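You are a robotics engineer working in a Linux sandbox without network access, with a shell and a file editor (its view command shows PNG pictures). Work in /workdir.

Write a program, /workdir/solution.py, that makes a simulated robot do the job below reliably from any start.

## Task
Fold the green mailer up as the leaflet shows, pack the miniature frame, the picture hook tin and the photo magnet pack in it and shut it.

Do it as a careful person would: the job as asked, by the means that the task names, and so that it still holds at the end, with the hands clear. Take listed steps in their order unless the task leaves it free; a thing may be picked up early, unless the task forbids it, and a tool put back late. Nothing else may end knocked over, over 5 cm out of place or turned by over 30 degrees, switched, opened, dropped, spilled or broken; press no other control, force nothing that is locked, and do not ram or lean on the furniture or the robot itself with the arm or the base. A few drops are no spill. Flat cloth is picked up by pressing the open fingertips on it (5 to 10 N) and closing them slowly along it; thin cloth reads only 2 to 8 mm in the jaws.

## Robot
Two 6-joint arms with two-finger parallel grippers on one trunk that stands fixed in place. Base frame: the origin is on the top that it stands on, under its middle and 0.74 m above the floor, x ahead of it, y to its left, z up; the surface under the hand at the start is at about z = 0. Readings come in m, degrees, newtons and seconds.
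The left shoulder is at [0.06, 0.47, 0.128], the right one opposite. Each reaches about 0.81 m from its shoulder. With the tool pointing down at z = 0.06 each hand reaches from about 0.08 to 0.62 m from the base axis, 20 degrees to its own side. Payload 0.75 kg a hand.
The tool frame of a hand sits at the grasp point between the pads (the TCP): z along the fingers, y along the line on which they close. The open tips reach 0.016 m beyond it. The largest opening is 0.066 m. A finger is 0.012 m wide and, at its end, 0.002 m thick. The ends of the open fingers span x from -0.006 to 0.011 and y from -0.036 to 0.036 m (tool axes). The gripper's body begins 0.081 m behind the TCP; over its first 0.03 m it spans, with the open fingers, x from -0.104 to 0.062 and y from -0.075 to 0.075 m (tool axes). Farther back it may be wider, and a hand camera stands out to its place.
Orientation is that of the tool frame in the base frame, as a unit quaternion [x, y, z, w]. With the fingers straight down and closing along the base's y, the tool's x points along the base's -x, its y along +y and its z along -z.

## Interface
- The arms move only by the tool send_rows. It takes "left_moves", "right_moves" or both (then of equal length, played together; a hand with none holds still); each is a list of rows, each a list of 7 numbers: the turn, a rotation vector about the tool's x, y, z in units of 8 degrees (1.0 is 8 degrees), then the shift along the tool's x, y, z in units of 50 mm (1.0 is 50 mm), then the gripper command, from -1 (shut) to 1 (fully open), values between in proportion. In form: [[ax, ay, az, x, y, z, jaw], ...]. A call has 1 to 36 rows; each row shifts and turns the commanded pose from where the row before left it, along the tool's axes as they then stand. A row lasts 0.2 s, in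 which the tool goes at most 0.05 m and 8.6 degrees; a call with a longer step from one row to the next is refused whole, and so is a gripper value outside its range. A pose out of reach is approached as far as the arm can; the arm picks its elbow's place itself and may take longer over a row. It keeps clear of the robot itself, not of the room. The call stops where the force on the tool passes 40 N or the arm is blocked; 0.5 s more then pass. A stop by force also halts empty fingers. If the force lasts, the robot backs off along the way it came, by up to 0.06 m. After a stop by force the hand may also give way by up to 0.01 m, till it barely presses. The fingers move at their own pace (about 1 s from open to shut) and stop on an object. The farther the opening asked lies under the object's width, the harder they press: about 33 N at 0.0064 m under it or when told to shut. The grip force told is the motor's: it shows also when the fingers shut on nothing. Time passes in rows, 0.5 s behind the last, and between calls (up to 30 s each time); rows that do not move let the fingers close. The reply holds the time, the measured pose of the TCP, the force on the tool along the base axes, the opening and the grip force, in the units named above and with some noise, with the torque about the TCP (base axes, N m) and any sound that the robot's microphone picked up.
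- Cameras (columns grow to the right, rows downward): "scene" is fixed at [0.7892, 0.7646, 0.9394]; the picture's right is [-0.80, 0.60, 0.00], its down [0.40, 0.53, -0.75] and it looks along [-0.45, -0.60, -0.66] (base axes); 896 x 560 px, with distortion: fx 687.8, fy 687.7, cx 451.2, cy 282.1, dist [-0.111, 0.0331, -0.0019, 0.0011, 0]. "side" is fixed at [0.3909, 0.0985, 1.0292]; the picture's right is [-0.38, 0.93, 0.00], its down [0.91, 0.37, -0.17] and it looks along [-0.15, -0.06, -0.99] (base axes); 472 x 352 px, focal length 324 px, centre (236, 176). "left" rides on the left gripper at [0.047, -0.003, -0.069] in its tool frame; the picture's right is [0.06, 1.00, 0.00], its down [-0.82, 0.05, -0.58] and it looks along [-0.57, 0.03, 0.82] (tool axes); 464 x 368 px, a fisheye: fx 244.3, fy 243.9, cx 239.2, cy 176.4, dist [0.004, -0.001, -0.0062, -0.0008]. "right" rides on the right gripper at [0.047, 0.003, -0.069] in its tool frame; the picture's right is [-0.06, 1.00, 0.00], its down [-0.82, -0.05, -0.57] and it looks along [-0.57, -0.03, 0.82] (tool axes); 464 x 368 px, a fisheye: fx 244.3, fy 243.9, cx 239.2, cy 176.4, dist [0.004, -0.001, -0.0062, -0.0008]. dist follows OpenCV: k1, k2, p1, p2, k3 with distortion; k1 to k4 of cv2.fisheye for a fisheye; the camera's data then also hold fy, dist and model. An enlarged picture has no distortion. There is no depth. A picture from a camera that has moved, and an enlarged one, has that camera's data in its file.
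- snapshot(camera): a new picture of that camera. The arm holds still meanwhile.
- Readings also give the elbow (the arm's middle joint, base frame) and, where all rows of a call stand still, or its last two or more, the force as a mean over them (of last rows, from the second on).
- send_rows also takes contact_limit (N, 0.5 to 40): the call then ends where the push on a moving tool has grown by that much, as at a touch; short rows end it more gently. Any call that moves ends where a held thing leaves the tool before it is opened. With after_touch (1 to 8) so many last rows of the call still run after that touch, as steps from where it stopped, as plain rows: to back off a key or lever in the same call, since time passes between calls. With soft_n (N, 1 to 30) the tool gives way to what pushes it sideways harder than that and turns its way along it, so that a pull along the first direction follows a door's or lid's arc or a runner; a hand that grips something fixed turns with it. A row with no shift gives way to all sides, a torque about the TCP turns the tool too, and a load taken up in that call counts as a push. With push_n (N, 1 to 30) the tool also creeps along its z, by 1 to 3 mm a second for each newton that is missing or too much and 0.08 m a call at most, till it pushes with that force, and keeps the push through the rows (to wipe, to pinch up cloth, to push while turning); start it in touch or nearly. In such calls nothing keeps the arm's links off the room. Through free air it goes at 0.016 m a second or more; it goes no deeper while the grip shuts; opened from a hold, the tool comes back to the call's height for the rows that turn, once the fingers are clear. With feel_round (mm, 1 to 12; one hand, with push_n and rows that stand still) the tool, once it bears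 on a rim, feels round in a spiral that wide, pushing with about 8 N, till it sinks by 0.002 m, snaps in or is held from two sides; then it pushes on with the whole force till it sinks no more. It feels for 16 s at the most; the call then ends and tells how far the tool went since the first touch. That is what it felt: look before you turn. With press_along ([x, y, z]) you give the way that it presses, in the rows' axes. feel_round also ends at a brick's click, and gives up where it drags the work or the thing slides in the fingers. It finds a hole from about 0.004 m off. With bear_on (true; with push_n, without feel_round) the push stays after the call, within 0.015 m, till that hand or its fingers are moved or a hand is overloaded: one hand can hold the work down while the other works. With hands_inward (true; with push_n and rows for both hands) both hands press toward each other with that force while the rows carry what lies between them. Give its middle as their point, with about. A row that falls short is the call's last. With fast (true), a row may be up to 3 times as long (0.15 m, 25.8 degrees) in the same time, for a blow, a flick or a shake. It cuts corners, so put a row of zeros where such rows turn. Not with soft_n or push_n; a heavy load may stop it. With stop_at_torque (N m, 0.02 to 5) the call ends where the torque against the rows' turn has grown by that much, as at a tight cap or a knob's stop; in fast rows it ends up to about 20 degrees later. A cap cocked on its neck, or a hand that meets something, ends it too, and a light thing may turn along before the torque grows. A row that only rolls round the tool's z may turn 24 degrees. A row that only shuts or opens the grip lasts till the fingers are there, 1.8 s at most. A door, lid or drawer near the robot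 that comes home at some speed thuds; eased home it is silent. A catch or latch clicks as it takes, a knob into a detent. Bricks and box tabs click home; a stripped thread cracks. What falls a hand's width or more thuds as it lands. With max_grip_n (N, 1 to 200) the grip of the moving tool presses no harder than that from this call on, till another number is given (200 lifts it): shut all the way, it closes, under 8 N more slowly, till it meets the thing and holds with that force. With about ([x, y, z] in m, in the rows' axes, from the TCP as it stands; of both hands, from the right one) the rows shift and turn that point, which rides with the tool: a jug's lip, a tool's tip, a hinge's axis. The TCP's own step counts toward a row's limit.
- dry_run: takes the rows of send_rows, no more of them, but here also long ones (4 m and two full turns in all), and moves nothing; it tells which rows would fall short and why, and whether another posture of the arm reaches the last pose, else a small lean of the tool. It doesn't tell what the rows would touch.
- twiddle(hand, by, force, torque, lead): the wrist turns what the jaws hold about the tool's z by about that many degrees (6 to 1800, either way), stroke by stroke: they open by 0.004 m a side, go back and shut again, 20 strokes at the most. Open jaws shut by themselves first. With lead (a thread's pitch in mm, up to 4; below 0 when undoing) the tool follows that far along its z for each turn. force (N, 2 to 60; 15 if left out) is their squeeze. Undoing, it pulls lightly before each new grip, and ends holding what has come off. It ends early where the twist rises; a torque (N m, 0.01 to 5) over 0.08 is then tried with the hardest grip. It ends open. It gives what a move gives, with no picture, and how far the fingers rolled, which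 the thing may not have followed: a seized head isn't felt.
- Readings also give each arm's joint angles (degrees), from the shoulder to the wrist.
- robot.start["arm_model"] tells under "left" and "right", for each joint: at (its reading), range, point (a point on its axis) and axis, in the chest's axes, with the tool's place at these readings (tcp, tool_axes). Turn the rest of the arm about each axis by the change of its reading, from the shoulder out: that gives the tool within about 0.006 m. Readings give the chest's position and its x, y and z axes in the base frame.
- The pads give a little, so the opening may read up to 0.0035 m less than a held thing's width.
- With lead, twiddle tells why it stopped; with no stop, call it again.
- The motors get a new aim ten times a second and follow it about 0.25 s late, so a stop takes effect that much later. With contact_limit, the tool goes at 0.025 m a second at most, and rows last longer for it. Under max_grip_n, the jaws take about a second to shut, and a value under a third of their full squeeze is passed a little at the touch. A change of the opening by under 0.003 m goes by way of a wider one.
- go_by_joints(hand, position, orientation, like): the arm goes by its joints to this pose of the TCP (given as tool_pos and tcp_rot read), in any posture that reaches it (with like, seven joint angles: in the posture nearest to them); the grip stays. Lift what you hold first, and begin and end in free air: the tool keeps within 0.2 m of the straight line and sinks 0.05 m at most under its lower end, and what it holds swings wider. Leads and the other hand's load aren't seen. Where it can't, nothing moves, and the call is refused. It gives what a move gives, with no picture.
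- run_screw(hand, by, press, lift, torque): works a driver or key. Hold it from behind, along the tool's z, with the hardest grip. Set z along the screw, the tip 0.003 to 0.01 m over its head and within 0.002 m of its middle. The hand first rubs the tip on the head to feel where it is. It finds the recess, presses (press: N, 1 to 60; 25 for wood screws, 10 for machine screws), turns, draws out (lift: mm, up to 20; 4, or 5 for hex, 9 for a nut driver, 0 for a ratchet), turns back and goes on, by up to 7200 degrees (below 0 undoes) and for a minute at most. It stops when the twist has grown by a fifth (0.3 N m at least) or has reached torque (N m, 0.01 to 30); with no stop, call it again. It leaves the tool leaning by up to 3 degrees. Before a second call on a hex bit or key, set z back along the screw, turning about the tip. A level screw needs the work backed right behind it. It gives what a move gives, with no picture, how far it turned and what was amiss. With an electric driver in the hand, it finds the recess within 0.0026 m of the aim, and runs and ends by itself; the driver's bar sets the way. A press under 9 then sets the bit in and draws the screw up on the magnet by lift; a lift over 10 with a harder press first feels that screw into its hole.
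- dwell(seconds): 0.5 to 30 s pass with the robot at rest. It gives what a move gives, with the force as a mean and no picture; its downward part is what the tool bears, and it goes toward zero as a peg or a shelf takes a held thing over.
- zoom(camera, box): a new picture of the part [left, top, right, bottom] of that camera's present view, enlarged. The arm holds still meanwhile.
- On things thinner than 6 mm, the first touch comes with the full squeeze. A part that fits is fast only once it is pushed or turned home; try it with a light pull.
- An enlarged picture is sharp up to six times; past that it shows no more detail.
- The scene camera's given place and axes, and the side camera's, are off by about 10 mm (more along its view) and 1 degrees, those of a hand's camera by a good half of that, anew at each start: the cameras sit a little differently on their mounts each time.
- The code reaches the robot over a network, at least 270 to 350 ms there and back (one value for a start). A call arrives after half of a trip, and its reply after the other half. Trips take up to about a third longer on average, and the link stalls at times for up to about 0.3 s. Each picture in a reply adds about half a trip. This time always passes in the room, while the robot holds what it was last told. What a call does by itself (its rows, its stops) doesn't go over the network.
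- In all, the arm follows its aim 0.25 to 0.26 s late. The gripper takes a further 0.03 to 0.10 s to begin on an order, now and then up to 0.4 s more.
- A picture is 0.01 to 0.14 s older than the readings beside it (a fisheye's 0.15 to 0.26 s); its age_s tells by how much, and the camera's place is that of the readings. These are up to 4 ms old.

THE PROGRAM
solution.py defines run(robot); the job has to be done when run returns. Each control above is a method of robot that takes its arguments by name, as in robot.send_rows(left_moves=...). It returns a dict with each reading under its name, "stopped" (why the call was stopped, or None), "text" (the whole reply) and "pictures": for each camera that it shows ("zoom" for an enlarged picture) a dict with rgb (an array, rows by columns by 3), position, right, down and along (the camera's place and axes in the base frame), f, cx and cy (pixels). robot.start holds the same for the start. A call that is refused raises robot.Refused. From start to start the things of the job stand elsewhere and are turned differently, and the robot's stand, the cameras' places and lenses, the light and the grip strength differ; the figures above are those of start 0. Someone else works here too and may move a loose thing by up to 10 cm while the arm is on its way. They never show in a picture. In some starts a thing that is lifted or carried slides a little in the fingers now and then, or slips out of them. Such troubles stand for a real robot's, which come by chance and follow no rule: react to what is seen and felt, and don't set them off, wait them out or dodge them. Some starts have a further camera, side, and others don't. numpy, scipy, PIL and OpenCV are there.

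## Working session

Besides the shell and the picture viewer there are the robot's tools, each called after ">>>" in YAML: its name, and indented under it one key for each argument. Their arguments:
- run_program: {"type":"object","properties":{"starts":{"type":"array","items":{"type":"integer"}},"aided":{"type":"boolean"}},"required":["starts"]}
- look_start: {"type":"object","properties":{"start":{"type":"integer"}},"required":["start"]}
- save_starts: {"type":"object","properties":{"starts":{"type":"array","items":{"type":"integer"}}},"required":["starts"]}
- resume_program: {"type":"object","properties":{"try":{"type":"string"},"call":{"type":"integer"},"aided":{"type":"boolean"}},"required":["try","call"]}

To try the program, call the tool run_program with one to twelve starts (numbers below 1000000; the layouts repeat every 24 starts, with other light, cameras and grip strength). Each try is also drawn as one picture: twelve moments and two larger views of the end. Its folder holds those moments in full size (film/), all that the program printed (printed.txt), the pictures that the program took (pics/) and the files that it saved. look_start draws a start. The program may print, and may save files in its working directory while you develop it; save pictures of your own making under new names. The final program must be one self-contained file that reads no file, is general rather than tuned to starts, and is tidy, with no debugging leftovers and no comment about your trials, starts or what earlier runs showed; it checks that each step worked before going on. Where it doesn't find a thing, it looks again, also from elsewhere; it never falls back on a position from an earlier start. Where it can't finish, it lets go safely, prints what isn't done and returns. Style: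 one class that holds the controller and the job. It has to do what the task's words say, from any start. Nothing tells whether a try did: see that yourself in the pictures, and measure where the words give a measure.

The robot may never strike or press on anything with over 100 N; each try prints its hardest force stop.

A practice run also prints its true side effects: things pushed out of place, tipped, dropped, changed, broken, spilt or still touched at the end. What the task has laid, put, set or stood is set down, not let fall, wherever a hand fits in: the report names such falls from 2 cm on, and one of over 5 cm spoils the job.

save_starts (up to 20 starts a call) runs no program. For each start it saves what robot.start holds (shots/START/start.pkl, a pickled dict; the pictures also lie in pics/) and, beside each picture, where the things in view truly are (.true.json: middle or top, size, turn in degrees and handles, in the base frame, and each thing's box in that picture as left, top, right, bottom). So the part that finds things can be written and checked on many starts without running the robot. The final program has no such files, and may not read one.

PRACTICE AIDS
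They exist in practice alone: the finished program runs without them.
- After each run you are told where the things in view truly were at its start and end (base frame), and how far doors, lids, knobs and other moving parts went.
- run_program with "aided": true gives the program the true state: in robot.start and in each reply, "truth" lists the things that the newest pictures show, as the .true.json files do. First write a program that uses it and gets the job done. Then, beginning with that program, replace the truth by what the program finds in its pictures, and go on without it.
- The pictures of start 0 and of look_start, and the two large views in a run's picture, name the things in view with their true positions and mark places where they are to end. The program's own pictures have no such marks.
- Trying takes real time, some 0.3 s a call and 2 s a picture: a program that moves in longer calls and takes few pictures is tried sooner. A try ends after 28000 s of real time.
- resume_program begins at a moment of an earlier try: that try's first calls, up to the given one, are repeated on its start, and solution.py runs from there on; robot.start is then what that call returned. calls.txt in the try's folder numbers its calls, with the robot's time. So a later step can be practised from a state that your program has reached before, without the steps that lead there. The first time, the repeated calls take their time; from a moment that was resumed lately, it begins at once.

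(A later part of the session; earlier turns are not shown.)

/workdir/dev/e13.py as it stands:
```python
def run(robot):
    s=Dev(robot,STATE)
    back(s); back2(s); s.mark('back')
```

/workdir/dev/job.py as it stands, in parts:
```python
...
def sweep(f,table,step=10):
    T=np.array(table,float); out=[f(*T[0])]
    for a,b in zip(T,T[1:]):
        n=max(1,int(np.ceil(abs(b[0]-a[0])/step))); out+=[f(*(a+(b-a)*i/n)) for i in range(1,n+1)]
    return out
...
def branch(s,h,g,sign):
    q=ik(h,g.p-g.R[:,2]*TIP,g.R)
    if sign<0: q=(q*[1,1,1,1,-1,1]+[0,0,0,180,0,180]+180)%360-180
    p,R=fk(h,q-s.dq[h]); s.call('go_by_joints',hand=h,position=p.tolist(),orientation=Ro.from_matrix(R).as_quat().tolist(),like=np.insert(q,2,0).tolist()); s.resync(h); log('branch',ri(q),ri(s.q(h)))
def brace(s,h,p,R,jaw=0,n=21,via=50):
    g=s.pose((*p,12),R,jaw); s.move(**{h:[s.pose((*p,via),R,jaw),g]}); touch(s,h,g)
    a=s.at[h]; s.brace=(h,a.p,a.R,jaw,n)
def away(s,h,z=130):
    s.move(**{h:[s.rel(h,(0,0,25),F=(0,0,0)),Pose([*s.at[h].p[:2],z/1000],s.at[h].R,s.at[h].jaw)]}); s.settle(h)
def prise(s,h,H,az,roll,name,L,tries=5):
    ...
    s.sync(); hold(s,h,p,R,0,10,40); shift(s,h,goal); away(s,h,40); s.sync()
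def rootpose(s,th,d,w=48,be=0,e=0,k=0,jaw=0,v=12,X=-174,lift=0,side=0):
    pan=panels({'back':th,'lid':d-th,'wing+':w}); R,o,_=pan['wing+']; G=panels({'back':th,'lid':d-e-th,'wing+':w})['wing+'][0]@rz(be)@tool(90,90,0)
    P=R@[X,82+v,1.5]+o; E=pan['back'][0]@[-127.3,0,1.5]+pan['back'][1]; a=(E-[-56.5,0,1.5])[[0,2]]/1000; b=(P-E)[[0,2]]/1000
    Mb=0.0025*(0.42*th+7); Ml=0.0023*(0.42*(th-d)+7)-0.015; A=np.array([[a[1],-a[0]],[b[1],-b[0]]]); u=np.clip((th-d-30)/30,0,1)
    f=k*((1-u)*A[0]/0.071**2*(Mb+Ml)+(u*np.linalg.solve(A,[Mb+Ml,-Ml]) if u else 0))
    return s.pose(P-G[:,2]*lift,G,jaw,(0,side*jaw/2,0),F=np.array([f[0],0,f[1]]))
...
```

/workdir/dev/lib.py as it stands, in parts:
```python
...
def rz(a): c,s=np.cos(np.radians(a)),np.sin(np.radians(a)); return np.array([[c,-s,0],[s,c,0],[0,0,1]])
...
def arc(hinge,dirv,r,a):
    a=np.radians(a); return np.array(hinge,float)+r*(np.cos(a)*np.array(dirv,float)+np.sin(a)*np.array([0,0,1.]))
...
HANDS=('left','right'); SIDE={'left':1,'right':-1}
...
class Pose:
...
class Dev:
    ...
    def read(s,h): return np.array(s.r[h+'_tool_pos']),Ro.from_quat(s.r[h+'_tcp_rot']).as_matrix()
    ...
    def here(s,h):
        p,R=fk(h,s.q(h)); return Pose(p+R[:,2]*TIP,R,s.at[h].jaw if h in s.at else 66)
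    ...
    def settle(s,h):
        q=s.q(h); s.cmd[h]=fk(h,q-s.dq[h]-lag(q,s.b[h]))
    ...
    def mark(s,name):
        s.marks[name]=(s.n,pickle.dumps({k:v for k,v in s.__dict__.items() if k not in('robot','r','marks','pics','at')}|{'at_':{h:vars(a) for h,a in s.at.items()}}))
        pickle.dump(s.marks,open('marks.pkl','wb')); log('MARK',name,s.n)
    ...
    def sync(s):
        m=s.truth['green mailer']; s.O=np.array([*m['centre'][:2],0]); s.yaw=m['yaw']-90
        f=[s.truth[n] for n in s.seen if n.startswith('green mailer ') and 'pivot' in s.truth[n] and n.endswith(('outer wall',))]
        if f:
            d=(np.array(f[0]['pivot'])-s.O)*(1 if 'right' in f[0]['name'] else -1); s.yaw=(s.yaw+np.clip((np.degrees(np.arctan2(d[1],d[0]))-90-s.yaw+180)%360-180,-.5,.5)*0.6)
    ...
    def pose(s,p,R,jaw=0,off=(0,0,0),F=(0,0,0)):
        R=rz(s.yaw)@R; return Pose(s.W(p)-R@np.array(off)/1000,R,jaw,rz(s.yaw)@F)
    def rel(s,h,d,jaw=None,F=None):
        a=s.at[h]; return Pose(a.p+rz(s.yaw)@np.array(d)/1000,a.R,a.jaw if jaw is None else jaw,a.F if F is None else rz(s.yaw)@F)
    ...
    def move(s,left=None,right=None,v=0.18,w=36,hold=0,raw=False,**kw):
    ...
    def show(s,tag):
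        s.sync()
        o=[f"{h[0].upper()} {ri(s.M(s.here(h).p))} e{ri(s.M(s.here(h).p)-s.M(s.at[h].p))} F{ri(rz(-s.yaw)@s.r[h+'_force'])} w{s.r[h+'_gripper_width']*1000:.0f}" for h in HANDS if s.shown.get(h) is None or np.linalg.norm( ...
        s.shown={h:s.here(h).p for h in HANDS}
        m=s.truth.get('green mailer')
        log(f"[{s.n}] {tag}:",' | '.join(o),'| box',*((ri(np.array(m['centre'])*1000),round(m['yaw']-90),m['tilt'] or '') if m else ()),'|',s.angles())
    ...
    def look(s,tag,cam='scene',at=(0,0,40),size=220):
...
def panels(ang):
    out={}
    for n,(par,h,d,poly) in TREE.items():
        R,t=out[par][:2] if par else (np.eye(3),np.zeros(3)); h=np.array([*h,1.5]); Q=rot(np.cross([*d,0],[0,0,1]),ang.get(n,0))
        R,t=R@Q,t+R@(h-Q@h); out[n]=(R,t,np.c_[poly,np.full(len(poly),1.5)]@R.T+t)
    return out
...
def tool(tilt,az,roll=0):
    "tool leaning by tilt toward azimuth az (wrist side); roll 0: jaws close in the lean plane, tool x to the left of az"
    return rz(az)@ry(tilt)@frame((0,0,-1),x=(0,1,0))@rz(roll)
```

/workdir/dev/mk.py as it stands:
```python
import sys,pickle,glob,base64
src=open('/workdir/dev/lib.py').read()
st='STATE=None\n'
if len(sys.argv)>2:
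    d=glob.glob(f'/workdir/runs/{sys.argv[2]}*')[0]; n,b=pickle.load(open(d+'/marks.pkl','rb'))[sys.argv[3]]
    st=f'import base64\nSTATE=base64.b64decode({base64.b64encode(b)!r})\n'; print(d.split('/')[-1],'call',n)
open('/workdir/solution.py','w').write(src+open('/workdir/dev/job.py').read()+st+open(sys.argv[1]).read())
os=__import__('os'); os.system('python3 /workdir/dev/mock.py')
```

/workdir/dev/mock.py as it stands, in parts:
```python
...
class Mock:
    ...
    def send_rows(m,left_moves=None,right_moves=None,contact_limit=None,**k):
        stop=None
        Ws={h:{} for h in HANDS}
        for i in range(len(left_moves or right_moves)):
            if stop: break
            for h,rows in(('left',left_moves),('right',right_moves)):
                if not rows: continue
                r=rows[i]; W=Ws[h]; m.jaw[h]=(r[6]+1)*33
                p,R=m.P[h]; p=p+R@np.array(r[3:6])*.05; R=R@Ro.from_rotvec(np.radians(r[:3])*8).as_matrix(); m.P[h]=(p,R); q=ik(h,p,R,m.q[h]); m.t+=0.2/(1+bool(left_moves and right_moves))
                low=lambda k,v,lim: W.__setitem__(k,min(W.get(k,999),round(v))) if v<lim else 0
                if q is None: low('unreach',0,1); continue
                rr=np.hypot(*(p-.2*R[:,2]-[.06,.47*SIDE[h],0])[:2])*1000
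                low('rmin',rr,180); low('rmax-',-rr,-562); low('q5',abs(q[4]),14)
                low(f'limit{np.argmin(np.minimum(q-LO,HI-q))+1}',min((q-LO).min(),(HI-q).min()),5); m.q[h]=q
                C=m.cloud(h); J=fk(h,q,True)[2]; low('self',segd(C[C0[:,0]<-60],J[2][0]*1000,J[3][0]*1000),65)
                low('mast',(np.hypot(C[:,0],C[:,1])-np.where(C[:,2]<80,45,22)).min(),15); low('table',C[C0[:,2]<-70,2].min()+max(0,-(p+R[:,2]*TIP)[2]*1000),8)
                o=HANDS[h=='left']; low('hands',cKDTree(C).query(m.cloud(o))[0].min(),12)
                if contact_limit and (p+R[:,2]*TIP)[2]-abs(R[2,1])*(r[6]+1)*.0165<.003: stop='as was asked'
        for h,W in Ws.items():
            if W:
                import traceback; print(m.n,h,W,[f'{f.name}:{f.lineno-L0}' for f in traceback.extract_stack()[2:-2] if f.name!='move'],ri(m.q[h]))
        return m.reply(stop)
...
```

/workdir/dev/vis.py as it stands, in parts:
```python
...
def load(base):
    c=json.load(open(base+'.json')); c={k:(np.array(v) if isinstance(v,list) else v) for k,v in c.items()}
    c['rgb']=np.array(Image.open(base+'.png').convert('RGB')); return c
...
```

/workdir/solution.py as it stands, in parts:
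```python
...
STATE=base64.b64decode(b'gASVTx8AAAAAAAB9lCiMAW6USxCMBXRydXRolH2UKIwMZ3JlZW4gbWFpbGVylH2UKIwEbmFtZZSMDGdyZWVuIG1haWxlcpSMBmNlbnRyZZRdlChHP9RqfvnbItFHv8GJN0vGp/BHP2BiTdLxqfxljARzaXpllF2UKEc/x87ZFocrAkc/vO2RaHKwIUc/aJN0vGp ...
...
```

View /tmp/sheet.jpg

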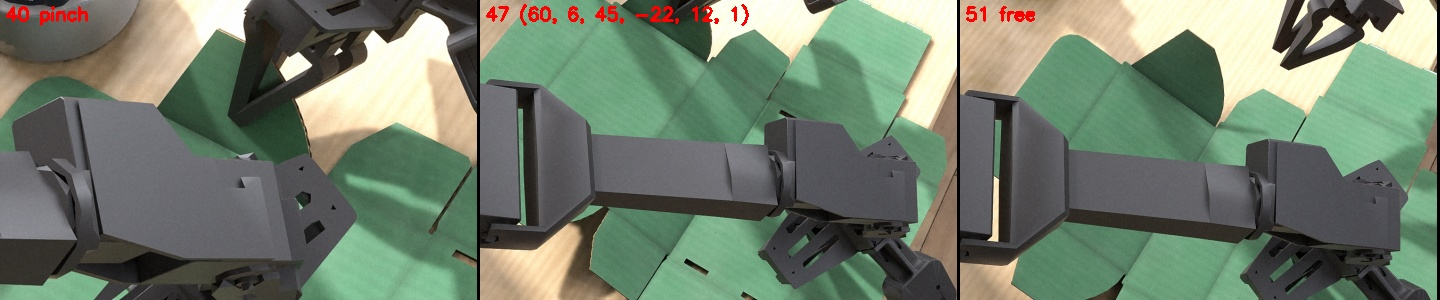

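```bash
cd /workdir
python3 - <<'E'
s=open('dev/job.py').read()
s=s[:s.index('def rootpose(s')]+'''def earpose(s,th,e,be=0,k=0,jaw=0,v=13,r=48,lift=0,side=0):
    R,o,_=panels({'back':th,'bear+':e})['bear+']; G=R@rz(be)@tool(90,90,180)
    M=0.0025*(0.42*th+7)+np.interp(th,[0,90,128,140,167],[.03,0,0,.25,.4]); n=np.array([np.sin(np.radians(th)),0,np.cos(np.radians(th))])
    return s.pose(R@[-56.5-r,90+v,1.5]+o-G[:,2]*lift,G,jaw,(0,-side*jaw/2,0),F=k*M/r*1000*n)
def back(s):
    for h in HANDS: s.settle(h)
    s.sync(); s.move(left=s.pose((-90,130,130),tool(15,90,180),66),right=s.pose((-85,-20,110),tool(24,-20,-90),0))
    brace(s,'right',(-95,-20),tool(24,-20,-90),n=18); s.show('held')
    prise(s,'left',(-97,90),90,180,'bear+',53.8); s.mark('eared')
def back2(s):
    s.sync(); s.move(left=[earpose(s,0,e,b,jaw=j,v=v,r=r,side=1) for e,b,j,v,r in((58,-3,50,38,41),(55,-8,30,25,44),(52,-12,18,15,47))]+[earpose(s,0,52,-12,jaw=16)],v=.08)
    s.move(left=[earpose(s,0,52,-12)],hold=3); s.show('pinch'); s.look('pinch',at=(-100,90,30),size=130)
    away(s,'right',30); brace(s,'right',(35,-5),tool(33,-15,-90),n=18,via=30); s.sync()
    f=lambda *a: earpose(s,*a)
    T=[(0,52,-12,0),(45,35,8,1),(88,0,22,1),(125,-22,20,1),(145,-32,15,1),(167,-40,10,1)]
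    for i in range(1,len(T)):
        r=s.move(left=sweep(f,T[i-1:i+1]),v=.06); s.show(f'{T[i]}')
        if i in(3,5): s.look(f'{T[i]}',at=(-30,20,60),size=220)
        if r['stopped']: return
    s.move(left=sweep(f,[T[-1],(125,-22,20,.3),(86,-5,22,0)]),v=.1); s.move(left=[earpose(s,86,-5,22,jaw=30)]*4+[earpose(s,86,-5,22,jaw=30,lift=70)],v=.1); s.look('free',at=(-60,20,60),size=220); s.show('free')
'''
open('dev/job.py','w').write(s)
E
sed -i 's/        for h,W in Ws.items():/        if os.environ.get("Q"): print(m.n,{h[0]:ri(m.q[h]) for h in HANDS})\n        for h,W in Ws.items():/' dev/mock.py
Q=1 python3 dev/mk.py dev/e13.py 035 placed
```

```text
MOCK FAIL RuntimeError('left cannot reach [-91. 153. 156.] [ 66.10197009  14.09408049  83.66144096   4.2633215   67.73763888\n 175.81482981]') ['run:291', 'back:273', 'move:107', 'aim:92']
035_start2 call 16
```

```bash
cd /workdir; python3 - <<'E'
import pickle
st=pickle.load(open('shots/2/start.pkl','rb')); print([j['range'] for j in st['arm_model']['left']['joints']] if 'joints' in st['arm_model']['left'] else st['arm_model']['left'])
s=open('dev/job.py').read()
s=s[:s.index('def back(s)')]+'''def flap(s,H,az,roll,width,zt=0):
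    out=rz(az)[:,0]; sg=np.cos(np.radians(roll)); H=np.array([*H,1.5])
    return lambda th,r,t,j,k=0: s.pose(arc(H,out,r,th)+arc((0,0,0),out,-2,th+90)+[0,0,zt],tool(t,az,roll),j,(0,sg*j/2,0),arc((0,0,0),out,k*(0.42*th+7)*width*0.0135/r,th+90))
def ear0(s):
    for h in HANDS: s.settle(h)
    s.sync(); s.move(left=s.pose((-90,130,130),tool(15,90,0),66),right=s.pose((-85,-20,110),tool(24,-20,-90),0))
    brace(s,'right',(-95,-20),tool(24,-20,-90),n=18); s.show('held')
    zt=prise(s,'left',(-97,90),90,0,'bear+',53.8); f=flap(s,(-97,90),90,0,66,zt)
    s.move(left=sweep(f,[(60,40,27,66,1),(88,40,25,60,1),(35,40,25,60,0)],15)+[f(35,70,25,60)]); away(s,'left',110); away(s,'right',110); s.mark('eared')
def front(s):
    s.sync(); s.move(left=s.pose((-35,20,110),tool(30,90,0),0),right=s.pose((110,-45,110),tool(10,0,0),66))
    brace(s,'left',(-35,5),tool(30,90,0)); s.show('held')
    zt=prise(s,'right',(56.5,-45),0,0,'front',71); f=flap(s,(56.5,-45),0,0,183,zt)
    s.move(right=sweep(f,[(70,56,25,60,1),(90,56,25,50,1),(120,54,28,36,1),(150,42,35,16,1),(172,30,40,0,1),(176,22,42,0,1)]),v=.1,hold=2); s.show('over')
    a=s.here('right'); s.brace=None; s.at['right']=a; br=('right',a.p,a.R,0,18)
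    s.move(left=[s.rel('left',(0,0,25),F=(0,0,0)),s.rel('left',(0,60,110),F=(0,0,0))],right=Pose(a.p,a.R,0,(0,0,-18))); s.settle('left'); s.brace=br; s.look('front',at=(30,0,30),size=200); s.show('front'); s.mark('front')
def back(s):
    s.sync(); g=s.pose((-60,300,220),tool(25,65,0),30); s.move(left=g); branch(s,'left',s.pose((-60,280,200),tool(30,60,180),30),-1)
    s.move(left=[earpose(s,0,48,-12,jaw=36,lift=100),earpose(s,0,46,-12,jaw=36,lift=50)]); s.sync()
    s.move(left=[earpose(s,0,48,-12,jaw=30,lift=25),earpose(s,0,52,-12,jaw=16)],v=.08)
    s.move(left=[earpose(s,0,52,-12)],hold=3); s.show('pinch'); s.look('pinch',at=(-100,90,30),size=130)
    f=lambda *a: earpose(s,*a)
    T=[(0,52,-12,0),(45,35,8,1),(88,0,22,1),(125,-22,20,1),(145,-32,15,1),(163,-40,10,1)]
    for i in range(1,len(T)):
        r=s.move(left=sweep(f,T[i-1:i+1]),v=.06); s.show(f'{T[i]}')
        if i in(3,5): s.look(f'{T[i]}',at=(-30,20,60),size=220)
        if r['stopped']: return
    s.move(left=sweep(f,[T[-1],(125,-22,20,.3),(86,-5,22,0)]),v=.1); s.move(left=[earpose(s,86,-5,22,jaw=30)]*4+[earpose(s,86,-5,22,jaw=30,lift=70)],v=.1); s.look('free',at=(-60,20,60),size=220); s.show('free')
    f=flap(s,(56.5,-45),0,0,183); s.move(right=sweep(f,[(172,30,40,0,1),(140,45,35,0,.5),(85,55,30,0,0),(80,90,30,0,0)],15)); away(s,'right',130); s.look('free',at=(0,0,60),size=220); s.show('free')
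'''
open('dev/job.py','w').write(s)
E
cat > dev/e13.py <<'E'
def run(robot):
    s=Dev(robot,STATE)
    ear0(s); front(s); back(s); s.mark('back')
E
Q=1 python3 dev/mk.py dev/e13.py 035 placed
```

```text
{'at': [1.22, -10.56, 0.0, 84.37, -0.01, 106.94, 1.15], 'range': [[-175.0, 175.0], [-104.0, 70.0], [0.0, 0.0], [2.0, 178.0], [-175.0, 175.0], [-105.0, 126.0], [-175.0, 175.0]], 'point': [[0.06, 0.47, -0.048], [0.06, 0.47, 0.0], [0.06, 0.47, 0.0], [0.0636, 0.4699, 0.3059], [0.2556, 0.4658, 0.3616], [0.3516, 0.4638, 0.3895], [0.3502, 0.4638, 0.2848]], 'axis': [[0.0, 0.0, -1.0], [0.0213, 0.9998, 0.0], [0.0, 0.0, 0.0], [0.0213, 0.9998, 0.0], [-0.9601, 0.0205, -0.2788], [0.0213, 0.9998, 0.0001], [0.0131, -0.0004, 0.9999]], 'slides': [False, False, False, False, False, False, False], 'tcp': [0.3491, 0.4639, 0.1898], 'tool_axes': [[-0.9999, 0.0004, 0.0123], [0.0004, 1.0, 0.0004], [-0.0123, 0.0004, -0.9999]]}
1 {'l': '[66,23,78,7,70,58]', 'r': '[48,9,104,24,77,66]'}
2 {'l': '[66,23,78,7,70,58]', 'r': '[50,17,114,28,60,58]'}
3 {'l': '[66,23,78,7,70,58]', 'r': '[50,18,115,28,59,58]'}
4 {'l': '[68,30,82,5,62,60]', 'r': '[49,19,115,22,57,58]'}
5 {'l': '[69,34,80,3,62,62]', 'r': '[49,19,115,22,57,58]'}
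6 {'l': '[69,35,80,3,61,62]', 'r': '[49,19,115,22,57,58]'}
7 {'l': '[70,35,78,5,61,62]', 'r': '[50,19,115,25,57,58]'}
8 {'l': '[69,33,77,3,64,62]', 'r': '[49,19,115,22,57,58]'}
9 {'l': '[66,28,92,13,47,52]', 'r': '[49,19,115,22,57,58]'}
10 {'l': '[66,28,92,13,46,52]', 'r': '[49,19,115,22,57,58]'}
11 {'l': '[68,29,91,14,46,53]', 'r': '[50,19,115,24,57,58]'}
12 {'l': '[67,27,87,18,45,51]', 'r': '[50,19,115,23,57,58]'}
13 {'l': '[65,21,95,18,46,48]', 'r': '[49,19,115,22,57,58]'}
14 {'l': '[65,17,89,15,55,52]', 'r': '[49,19,115,22,57,58]'}
15 {'l': '[65,17,89,15,55,52]', 'r': '[49,5,105,25,77,67]'}
16 {'l': '[64,41,56,16,63,53]', 'r': '[34,28,72,6,89,129]'}
17 {'l': '[64,49,61,19,50,48]', 'r': '[34,28,72,6,89,129]'}
18 {'l': '[64,50,61,19,50,48]', 'r': '[34,28,72,6,89,129]'}
19 {'l': '[64,52,63,14,52,48]', 'r': '[35,30,81,8,76,127]'}
20 {'l': '[64,52,63,14,52,48]', 'r': '[36,30,86,6,70,128]'}
21 {'l': '[64,52,63,14,52,48]', 'r': '[36,31,86,6,69,128]'}
22 {'l': '[62,52,63,12,51,48]', 'r': '[38,30,87,10,70,128]'}
23 {'l': '[64,52,63,14,52,48]', 'r': '[36,28,86,6,71,129]'}
24 {'l': '[64,52,63,14,52,48]', 'r': '[32,37,74,13,85,124]'}
25 {'l': '[64,52,63,14,52,48]', 'r': '[32,37,75,13,84,124]'}
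26 {'l': '[62,52,63,12,51,48]', 'r': '[35,36,76,15,84,124]'}
27 {'l': '[63,52,63,13,52,48]', 'r': '[35,30,77,19,94,126]'}
28 {'l': '[64,52,63,14,52,48]', 'r': '[32,43,75,22,96,122]'}
29 {'l': '[61,30,73,20,57,47]', 'r': '[32,45,75,15,92,121]'}
30 {'l': '[40,0,93,22,87,8]', 'r': '[32,45,75,15,92,121]'}
32 {'l': '[54,23,105,-118,-39,-1]', 'r': '[32,45,75,15,92,121]'}
33 {'l': '[60,31,96,-128,-36,12]', 'r': '[32,45,75,15,92,121]'}
34 {'l': '[60,31,96,-128,-36,12]', 'r': '[32,45,75,15,92,121]'}
35 {'l': '[50,32,101,-97,-48,14]', 'r': '[32,45,76,15,92,121]'}
36 {'l': '[52,27,113,-61,-39,33]', 'r': '[33,45,76,16,92,121]'}
37 {'l': '[52,27,108,-69,-28,83]', 'r': '[33,45,76,16,92,121]'}
38 {'l': '[49,30,104,-86,-23,118]', 'r': '[33,45,76,17,93,121]'}
39 {'l': '[50,33,98,-112,-26,155]', 'r': '[33,45,76,16,92,121]'}
40 {'l': '[56,26,117,-50,-37,24]', 'r': '[32,45,75,15,92,121]'}
41 {'l': '[49,16,128,-58,-41,26]', 'r': '[32,45,75,15,92,121]'}
42 {'l': '[49,16,128,-58,-41,26]', 'r': '[32,33,67,19,102,127]'}
42 right {'self': 64} ['back:115'] [32,33,67,19,102,127]
43 {'l': '[49,16,128,-58,-41,26]', 'r': '[32,32,61,20,108,129]'}
43 right {'self': 57} ['back:115', 'away:46'] [32,32,61,20,108,129]
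mock ok 44 calls 93 s
035_start2 call 16
```

```bash
cd /workdir; ls; ls runs | tail -5; wc -l dev/*.py | tail -40; cat dev/lib.py
```

```text
dev
pics
runs
shots
solution.py
start0
044_start2
045_start2
046_start2
047_start2
048_start2
   26 dev/chk.py
   17 dev/e1.py
   17 dev/e10.py
    4 dev/e11.py
    3 dev/e12.py
    3 dev/e13.py
   16 dev/e2.py
   18 dev/e3.py
   14 dev/e4.py
   25 dev/e5.py
   16 dev/e6.py
   19 dev/e7.py
   28 dev/e8.py
   27 dev/e9.py
   29 dev/fric.py
   19 dev/fric2.py
  115 dev/job.py
   87 dev/job0.py
  108 dev/job1.py
   32 dev/kin.py
  184 dev/lib.py
  116 dev/lib0.py
    8 dev/mk.py
   56 dev/mock.py
   46 dev/plan.py
   66 dev/pnp.py
   20 dev/stiff.py
   12 dev/top.py
   24 dev/vis.py
 1155 total
import numpy as np, time, pickle, cv2
from scipy.spatial.transform import Rotation as Ro, Slerp
LOG=open('log.txt','w')
def log(*a): print(*a,file=LOG,flush=True)
def unit(v): v=np.asarray(v,float); return v/np.linalg.norm(v)
def rot(ax,a): return Ro.from_rotvec(unit(ax)*np.radians(a)).as_matrix()
def rz(a): c,s=np.cos(np.radians(a)),np.sin(np.radians(a)); return np.array([[c,-s,0],[s,c,0],[0,0,1]])
def ry(a): c,s=np.cos(np.radians(a)),np.sin(np.radians(a)); return np.array([[c,0,s],[0,1,0],[-s,0,c]])
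def rx(a): c,s=np.cos(np.radians(a)),np.sin(np.radians(a)); return np.array([[1,0,0],[0,c,-s],[0,s,c]])
def frame(z,x=None,y=None):
    z=unit(z)
    if x is not None:
        x=unit(np.array(x,float)-z*np.dot(x,z)); y=np.cross(z,x)
    else:
        y=unit(np.array(y,float)-z*np.dot(y,z)); x=np.cross(y,z)
    return np.stack([x,y,z],1)
def lean(tilt,toward):
    t,a=np.radians([tilt,toward]); return np.array([np.sin(t)*np.cos(a),np.sin(t)*np.sin(a),-np.cos(t)])
def arc(hinge,dirv,r,a):
    a=np.radians(a); return np.array(hinge,float)+r*(np.cos(a)*np.array(dirv,float)+np.sin(a)*np.array([0,0,1.]))
def ri(v): return str(np.round(v).astype(int).tolist()).replace(' ','')
HANDS=('left','right'); SIDE={'left':1,'right':-1}
K=np.array([43,265,227,10,37,10.4]); LO=np.array([-175,-104,2,-175,-105,-175]); HI=np.array([175,70,178,175,126,175])
def fk(h,q,full=False):
    sg=SIDE[h]; S=np.array([0.06,0.47*sg,0.128]); A=rz(-sg*q[0])
    E=S+A@ry(q[1]+11.3)[:,2]*0.3059; F=A@ry(q[1]+q[2]); W=E+F[:,2]*0.3; G=F@rz(-sg*q[3]); R=G@ry(q[4])@rz(-sg*q[5])
    p=W+0.2*R[:,2]
    if full: return p,R,[(S,np.array([0,0,-sg])),(S,A[:,1]),(E,A[:,1]),(W,-sg*F[:,2]),(W,G[:,1]),(W,-sg*R[:,2])]
    return p,R
def ik(h,p,R,near=None):
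    sg=SIDE[h]; Wc=p-0.2*R[:,2]-[0.06,0.47*sg,0.128]
    az=np.degrees(np.arctan2(Wc[1],Wc[0])); r=np.hypot(*Wc[:2]); D=np.linalg.norm(Wc); a,b=0.3059,0.3
    if D>a+b: return None
    up=np.arctan2(r,Wc[2])-np.arccos((a*a+D*D-b*b)/(2*a*D)); fo=np.degrees(np.arctan2(r-a*np.sin(up),Wc[2]-a*np.cos(up)))
    M=(rz(az)@ry(fo)).T@R; e=np.degrees([np.arctan2(M[1,2],M[0,2]),np.arccos(np.clip(M[2,2],-1,1)),np.arctan2(M[2,1],-M[2,0])])
    q2=np.degrees(up)-11.3; q=np.array([-sg*az,q2,fo-q2,-sg*e[0],e[1],-sg*e[2]])
    if near is None: return q
    c=[q,q*[1,1,1,1,-1,1]+[0,0,0,180,0,180]]; c=[near+(x-near+180)%360-180 for x in c]
    return min(c,key=lambda x:abs(x-near).sum())
def lag(q,b):
    g=6.3*np.sin(np.radians(q[1]+11.3))+3.8*np.sin(np.radians(q[1]+q[2]))
    return np.array([0.07,0.153*g-0.265,0.08,-0.88,0.11,0.34])-b*np.array([0.12,0.247+0.079*g,0.47,0.29,0.22,0.22])
class Pose:
    "p: fingertip point in the base frame (m), R: tool axes, jaw: opening in mm, F: force to exert"
    def __init__(s,p,R,jaw,F=(0,0,0)): s.p,s.R,s.jaw,s.F=np.array(p,float),R,jaw,np.array(F,float)
TIP=0.015
class Dev:
    def __init__(s,robot,state=None):
        s.robot=robot; s.r=robot.start; s.n=0; s.truth={}; s.O=np.zeros(3); s.yaw=0.
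        s.dq={h:np.zeros(6) for h in HANDS}; s.cmd={}; s.at={}; s.b={}; s.qd={}; s.trim={}; s.shown={}; s.brace=None
        if state: s.__dict__.update(pickle.loads(state))
        else:
            s.cams={k:{a:b for a,b in v.items() if a!='rgb'}|{'shape':v['rgb'].shape} for k,v in robot.start['pictures'].items()}
            for h in HANDS: s.resync(h); s.at[h].jaw=66
        s.take(s.r); s.marks={}; s.pics=[]
    def read(s,h): return np.array(s.r[h+'_tool_pos']),Ro.from_quat(s.r[h+'_tcp_rot']).as_matrix()
    def q(s,h):
        j=np.delete(s.r[h+'_joint angles'],2); q=ik(h,*s.read(h),near=j); return (j if q is None else q)+s.dq[h]
    def here(s,h):
        p,R=fk(h,s.q(h)); return Pose(p+R[:,2]*TIP,R,s.at[h].jaw if h in s.at else 66)
    def resync(s,h):
        s.cmd[h]=s.read(h); s.at[h]=s.here(h); s.qd[h]=s.q(h); s.b[h]=np.zeros(6); s.trim[h]=np.zeros(6)
    def settle(s,h):
        q=s.q(h); s.cmd[h]=fk(h,q-s.dq[h]-lag(q,s.b[h]))
    def setdq(s,h,dq): s.dq[h]=np.array(dq,float); s.at[h]=s.here(h); s.qd[h]=s.q(h)
    def mark(s,name):
        s.marks[name]=(s.n,pickle.dumps({k:v for k,v in s.__dict__.items() if k not in('robot','r','marks','pics','at')}|{'at_':{h:vars(a) for h,a in s.at.items()}}))
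        pickle.dump(s.marks,open('marks.pkl','wb')); log('MARK',name,s.n)
    def take(s,r):
        if hasattr(s,'at_'): s.at={h:Pose(**a) for h,a in s.at_.items()}; del s.at_
        if 'time' in r: s.r=r
        s.seen={t['name']:t for t in r.get('truth',[])}; s.truth.update(s.seen)
    def call(s,name,**k):
        r=getattr(s.robot,name)(**k); s.n+=1; s.take(r)
        if r.get('stopped') and 'as was asked' not in r['stopped']: log('  STOP',r['stopped'][:150])
        for l in r['text'].split('\n'):
            if 'sound' in l or 'click' in l or 'heard' in l or 'short' in l: log('  TEXT',l[:170])
        return r
    def sync(s):
        m=s.truth['green mailer']; s.O=np.array([*m['centre'][:2],0]); s.yaw=m['yaw']-90
        f=[s.truth[n] for n in s.seen if n.startswith('green mailer ') and 'pivot' in s.truth[n] and n.endswith(('outer wall',))]
        if f:
            d=(np.array(f[0]['pivot'])-s.O)*(1 if 'right' in f[0]['name'] else -1); s.yaw=(s.yaw+np.clip((np.degrees(np.arctan2(d[1],d[0]))-90-s.yaw+180)%360-180,-.5,.5)*0.6)
    def W(s,p): return s.O+rz(s.yaw)@(np.array(p,float)/1000)
    def M(s,p): return rz(-s.yaw)@(np.array(p)-s.O)*1000
    def pose(s,p,R,jaw=0,off=(0,0,0),F=(0,0,0)):
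        R=rz(s.yaw)@R; return Pose(s.W(p)-R@np.array(off)/1000,R,jaw,rz(s.yaw)@F)
    def rel(s,h,d,jaw=None,F=None):
        a=s.at[h]; return Pose(a.p+rz(s.yaw)@np.array(d)/1000,a.R,a.jaw if jaw is None else jaw,a.F if F is None else rz(s.yaw)@F)
    def aim(s,h,g):
        q=ik(h,g.p-g.R[:,2]*TIP,g.R,s.qd[h])
        if q is None or (q<LO).any() or (q>HI).any(): raise RuntimeError(f'{h} cannot reach {s.M(g.p).round()} {q}')
        s.b[h]=np.clip(s.b[h]+(q-s.qd[h])/0.08*(not s.raw and not(s.brace and s.brace[0]==h)),-1,1); s.qd[h]=q
        tau=np.array([a@np.cross(g.p-o,g.F) for o,a in fk(h,q,True)[2]])
        return fk(h,q-s.dq[h]-lag(q,s.b[h])+s.trim[h]+np.degrees(tau/K))
    def move(s,left=None,right=None,v=0.18,w=36,hold=0,raw=False,**kw):
        s.raw=raw
        paths={h:(p if isinstance(p,list) else [p]) for h,p in(('left',left),('right',right)) if p}
        if s.brace and s.brace[0] in paths: s.brace=None
        if s.brace and not kw:
            h,p,R,jaw,n=s.brace; paths[h]=[Pose(p,R,jaw,[*-0.6*g.F[:2],-n]) for g in paths[HANDS[h=='left']]]
        rows={h:[] for h in paths}
        for i in range(max(len(p) for p in paths.values())):
            goal={h:p[min(i,len(p)-1)] for h,p in paths.items()}; A=dict(s.at); turn={h:Ro.from_matrix(A[h].R.T@g.R).as_rotvec() for h,g in goal.items()}
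            k=int(np.ceil(max(max(1,np.linalg.norm(g.p-A[h].p)/((v[i] if isinstance(v,list) else v)*0.2),np.degrees(np.linalg.norm(turn[h]))/(w*0.2)) for h,g in goal.items())-1e-6))
            for t in np.arange(1,k+1)/k:
                aims={h:s.aim(h,Pose(A[h].p+t*(g.p-A[h].p),A[h].R@Ro.from_rotvec(t*turn[h]).as_matrix(),g.jaw,A[h].F+t*(g.F-A[h].F))) for h,g in goal.items()}
                st={h:(a[0]-s.cmd[h][0],Ro.from_matrix(s.cmd[h][1].T@a[1]).as_rotvec()) for h,a in aims.items()}
                m=int(max(max(np.linalg.norm(d)/0.0495,np.linalg.norm(r)/0.148) for d,r in st.values()))+1
                for h,(d,r) in st.items():
                    for j in range(m):
                        R=s.cmd[h][1]@Ro.from_rotvec(r*j/m).as_matrix()
                        rows[h].append([*map(float,np.degrees(r)/8/m),*map(float,R.T@d/0.05/m),float(goal[h].jaw/33-1)])
                    s.cmd[h]=aims[h]
            s.at.update(goal)
        for h in rows: rows[h]+=[[0.]*6+[rows[h][-1][6]]]*hold
        for i in range(0,len(next(iter(rows.values()))),36):
            r=s.call('send_rows',**{h+'_moves':x[i:i+36] for h,x in rows.items()},**kw)
            if r['stopped'] or 'out of reach' in r['text']:
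                r['stopped']=r['stopped'] or 'short'
                for h in HANDS: s.resync(h)
                break
        return r
    def angles(s):
        return ' '.join(f"{short(n)}={t['now']:.0f}" for n,t in sorted(s.seen.items()) if abs(t.get('now',0))>=0.95)
    def show(s,tag):
        s.sync()
        o=[f"{h[0].upper()} {ri(s.M(s.here(h).p))} e{ri(s.M(s.here(h).p)-s.M(s.at[h].p))} F{ri(rz(-s.yaw)@s.r[h+'_force'])} w{s.r[h+'_gripper_width']*1000:.0f}" for h in HANDS if s.shown.get(h) is None or np.linalg.norm(s.shown[h]-s.here(h).p)>0.002]
        s.shown={h:s.here(h).p for h in HANDS}
        m=s.truth.get('green mailer')
        log(f"[{s.n}] {tag}:",' | '.join(o),'| box',*((ri(np.array(m['centre'])*1000),round(m['yaw']-90),m['tilt'] or '') if m else ()),'|',s.angles())
    def proj(s,c,P):
        d=np.asarray(P)-c['position']; return np.array([c['f']*(d@c['right'])/(d@c['along'])+c['cx'],c['f']*(d@c['down'])/(d@c['along'])+c['cy']])
    def look(s,tag,cam='scene',at=(0,0,40),size=220):
        if cam in HANDS: r=s.call('snapshot',camera=cam); p=r['pictures'][cam]
        else:
            c=s.cams[cam]; P=s.W(at); u=s.proj(c,P); h=c['f']*size/1000/np.linalg.norm(P-c['position']); H,Wd=c['shape'][:2]
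            box=[max(0,u[0]-h),max(0,u[1]-h*H/Wd),min(Wd,u[0]+h),min(H,u[1]+h*H/Wd)]
            r=s.call('zoom',camera=cam,box=[int(b) for b in box]); p=r['pictures']['zoom']
        im=p['rgb'][...,::-1].copy(); im=cv2.resize(im,(int(im.shape[1]*300/im.shape[0]),300),interpolation=cv2.INTER_AREA)
        t=np.zeros((300,480,3),np.uint8); t[:,:im.shape[1]]=im[:,:480]
        cv2.putText(t,f'{s.n} {tag}',(5,20),0,0.6,(0,0,255),2); s.pics.append(t)
        P=s.pics+[t*0]*(-len(s.pics)%3)
        cv2.imwrite('sheet.jpg',np.vstack([np.hstack(P[i:i+3]) for i in range(0,len(P),3)]))
        return p
CAL={(241,-77):{'left':[.2,-1.6,2,1.8,-3.6,0],'right':[0]*6},(320,-36):{'left':[-.1,.2,-.3,-1.2,1.3,.4],'right':[-1.9,-.5,.5,3.5,1.2,-3.2]},(246,-76):{'left':[.4,-.4,.4,-.8,-.9,2.6],'right':[.9,1,-1.2,-3.6,2.1,-.7]}}
def known(s):
    s.sync(); key=tuple(int(round(v*1000)) for v in s.O[:2])
    for h in HANDS: s.setdq(h,CAL[key][h])
    return {241:2,320:4,246:16}[key[0]]
def touch(s,h,g,depth=22):
    s.move(**{h:[Pose(g.p-[0,0,depth/1000],g.R,g.jaw)]},v=0.03,contact_limit=7)
    return s.here(h).p-g.p
def bear(s,h,n=8,rows=10,along=(0,0,-1)):
    R=s.cmd[h][1]; s.call('send_rows',**{h+'_moves':[[0.]*6+[s.at[h].jaw/33-1]]*rows},push_n=n,bear_on=True,press_along=(R.T@rz(s.yaw)@np.array(along,float)).tolist())
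    s.resync(h)
def _tree():
    T={'base':(None,(0,0),(1,0),[(-56.5,-93.2),(56.5,-93.2),(56.5,93.2),(-56.5,93.2)])}
    sym=lambda h:h+[(x,-y) for x,y in h[::-1]]
    T['front']=('base',(56.5,0),(1,0),sym([(56.5,91.6),(127.5,91.6),(127.5,11),(121,9),(116.5,1)]))
    T['back']=('base',(-56.5,0),(-1,0),sym([(-56.5,91.6),(-127.3,91.6)]))
    T['lid']=('back',(-127.3,0),(-1,0),sym([(-127.3,83),(-236,83)]))
    T['tuck']=('lid',(-236,0),(-1,0),sym([(-236,78),(-280,78),(-287.5,76.5),(-294,72),(-298.5,65.5),(-300,58)]))
    for g,n in((1,'+'),(-1,'-')):
        f=lambda P,w=1:[(w*x,g*y) for x,y in P]; ear=[(59,90),(59,140),(63,143.8),(109,143.8),(123,119),(125,90)]
        T['fear'+n]=('front',(0,90*g),(0,g),f(ear)); T['bear'+n]=('back',(0,90*g),(0,g),f(ear,-1))
        T['wing'+n]=('lid',(0,82*g),(0,g),f([(-229,82),(-206.3,145.5),(-175,145.5),(-155.6,129),(-143,116),(-136,105.5),(-130.5,92),(-129.5,82)]))
        T['outer'+n]=('base',(0,93.2*g),(0,g),f([(-57.5,93.2),(-57.5,164.3),(57.5,164.3),(57.5,93.2)]))
        T['top'+n]=('outer'+n,(0,164.3*g),(0,g),f([(-56,164.3),(-54,171.2),(54,171.2),(56,164.3)]))
        T['inner'+n]=('top'+n,(0,171.2*g),(0,g),f([(-54,171.2),(-51,242.5),(51,242.5),(54,171.2)]))
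    return T
TREE=_tree()
def panels(ang):
    out={}
    for n,(par,h,d,poly) in TREE.items():
        R,t=out[par][:2] if par else (np.eye(3),np.zeros(3)); h=np.array([*h,1.5]); Q=rot(np.cross([*d,0],[0,0,1]),ang.get(n,0))
        R,t=R@Q,t+R@(h-Q@h); out[n]=(R,t,np.c_[poly,np.full(len(poly),1.5)]@R.T+t)
    return out
def short(n):
    w=n.split()[2:]; g={'right':'+','left':'-'}.get(w[0],''); w=' '.join(w[1:] if g else w)
    return {'front wall':'front','back wall':'back','front ear':'fear','back ear':'bear','lid wing':'wing','outer wall':'outer','wall top':'top','inner wall':'inner','lid':'lid','tuck flap':'tuck'}.get(w,w.split()[-1])+g
def tool(tilt,az,roll=0):
    "tool leaning by tilt toward azimuth az (wrist side); roll 0: jaws close in the lean plane, tool x to the left of az"
    return rz(az)@ry(tilt)@frame((0,0,-1),x=(0,1,0))@rz(roll)
```

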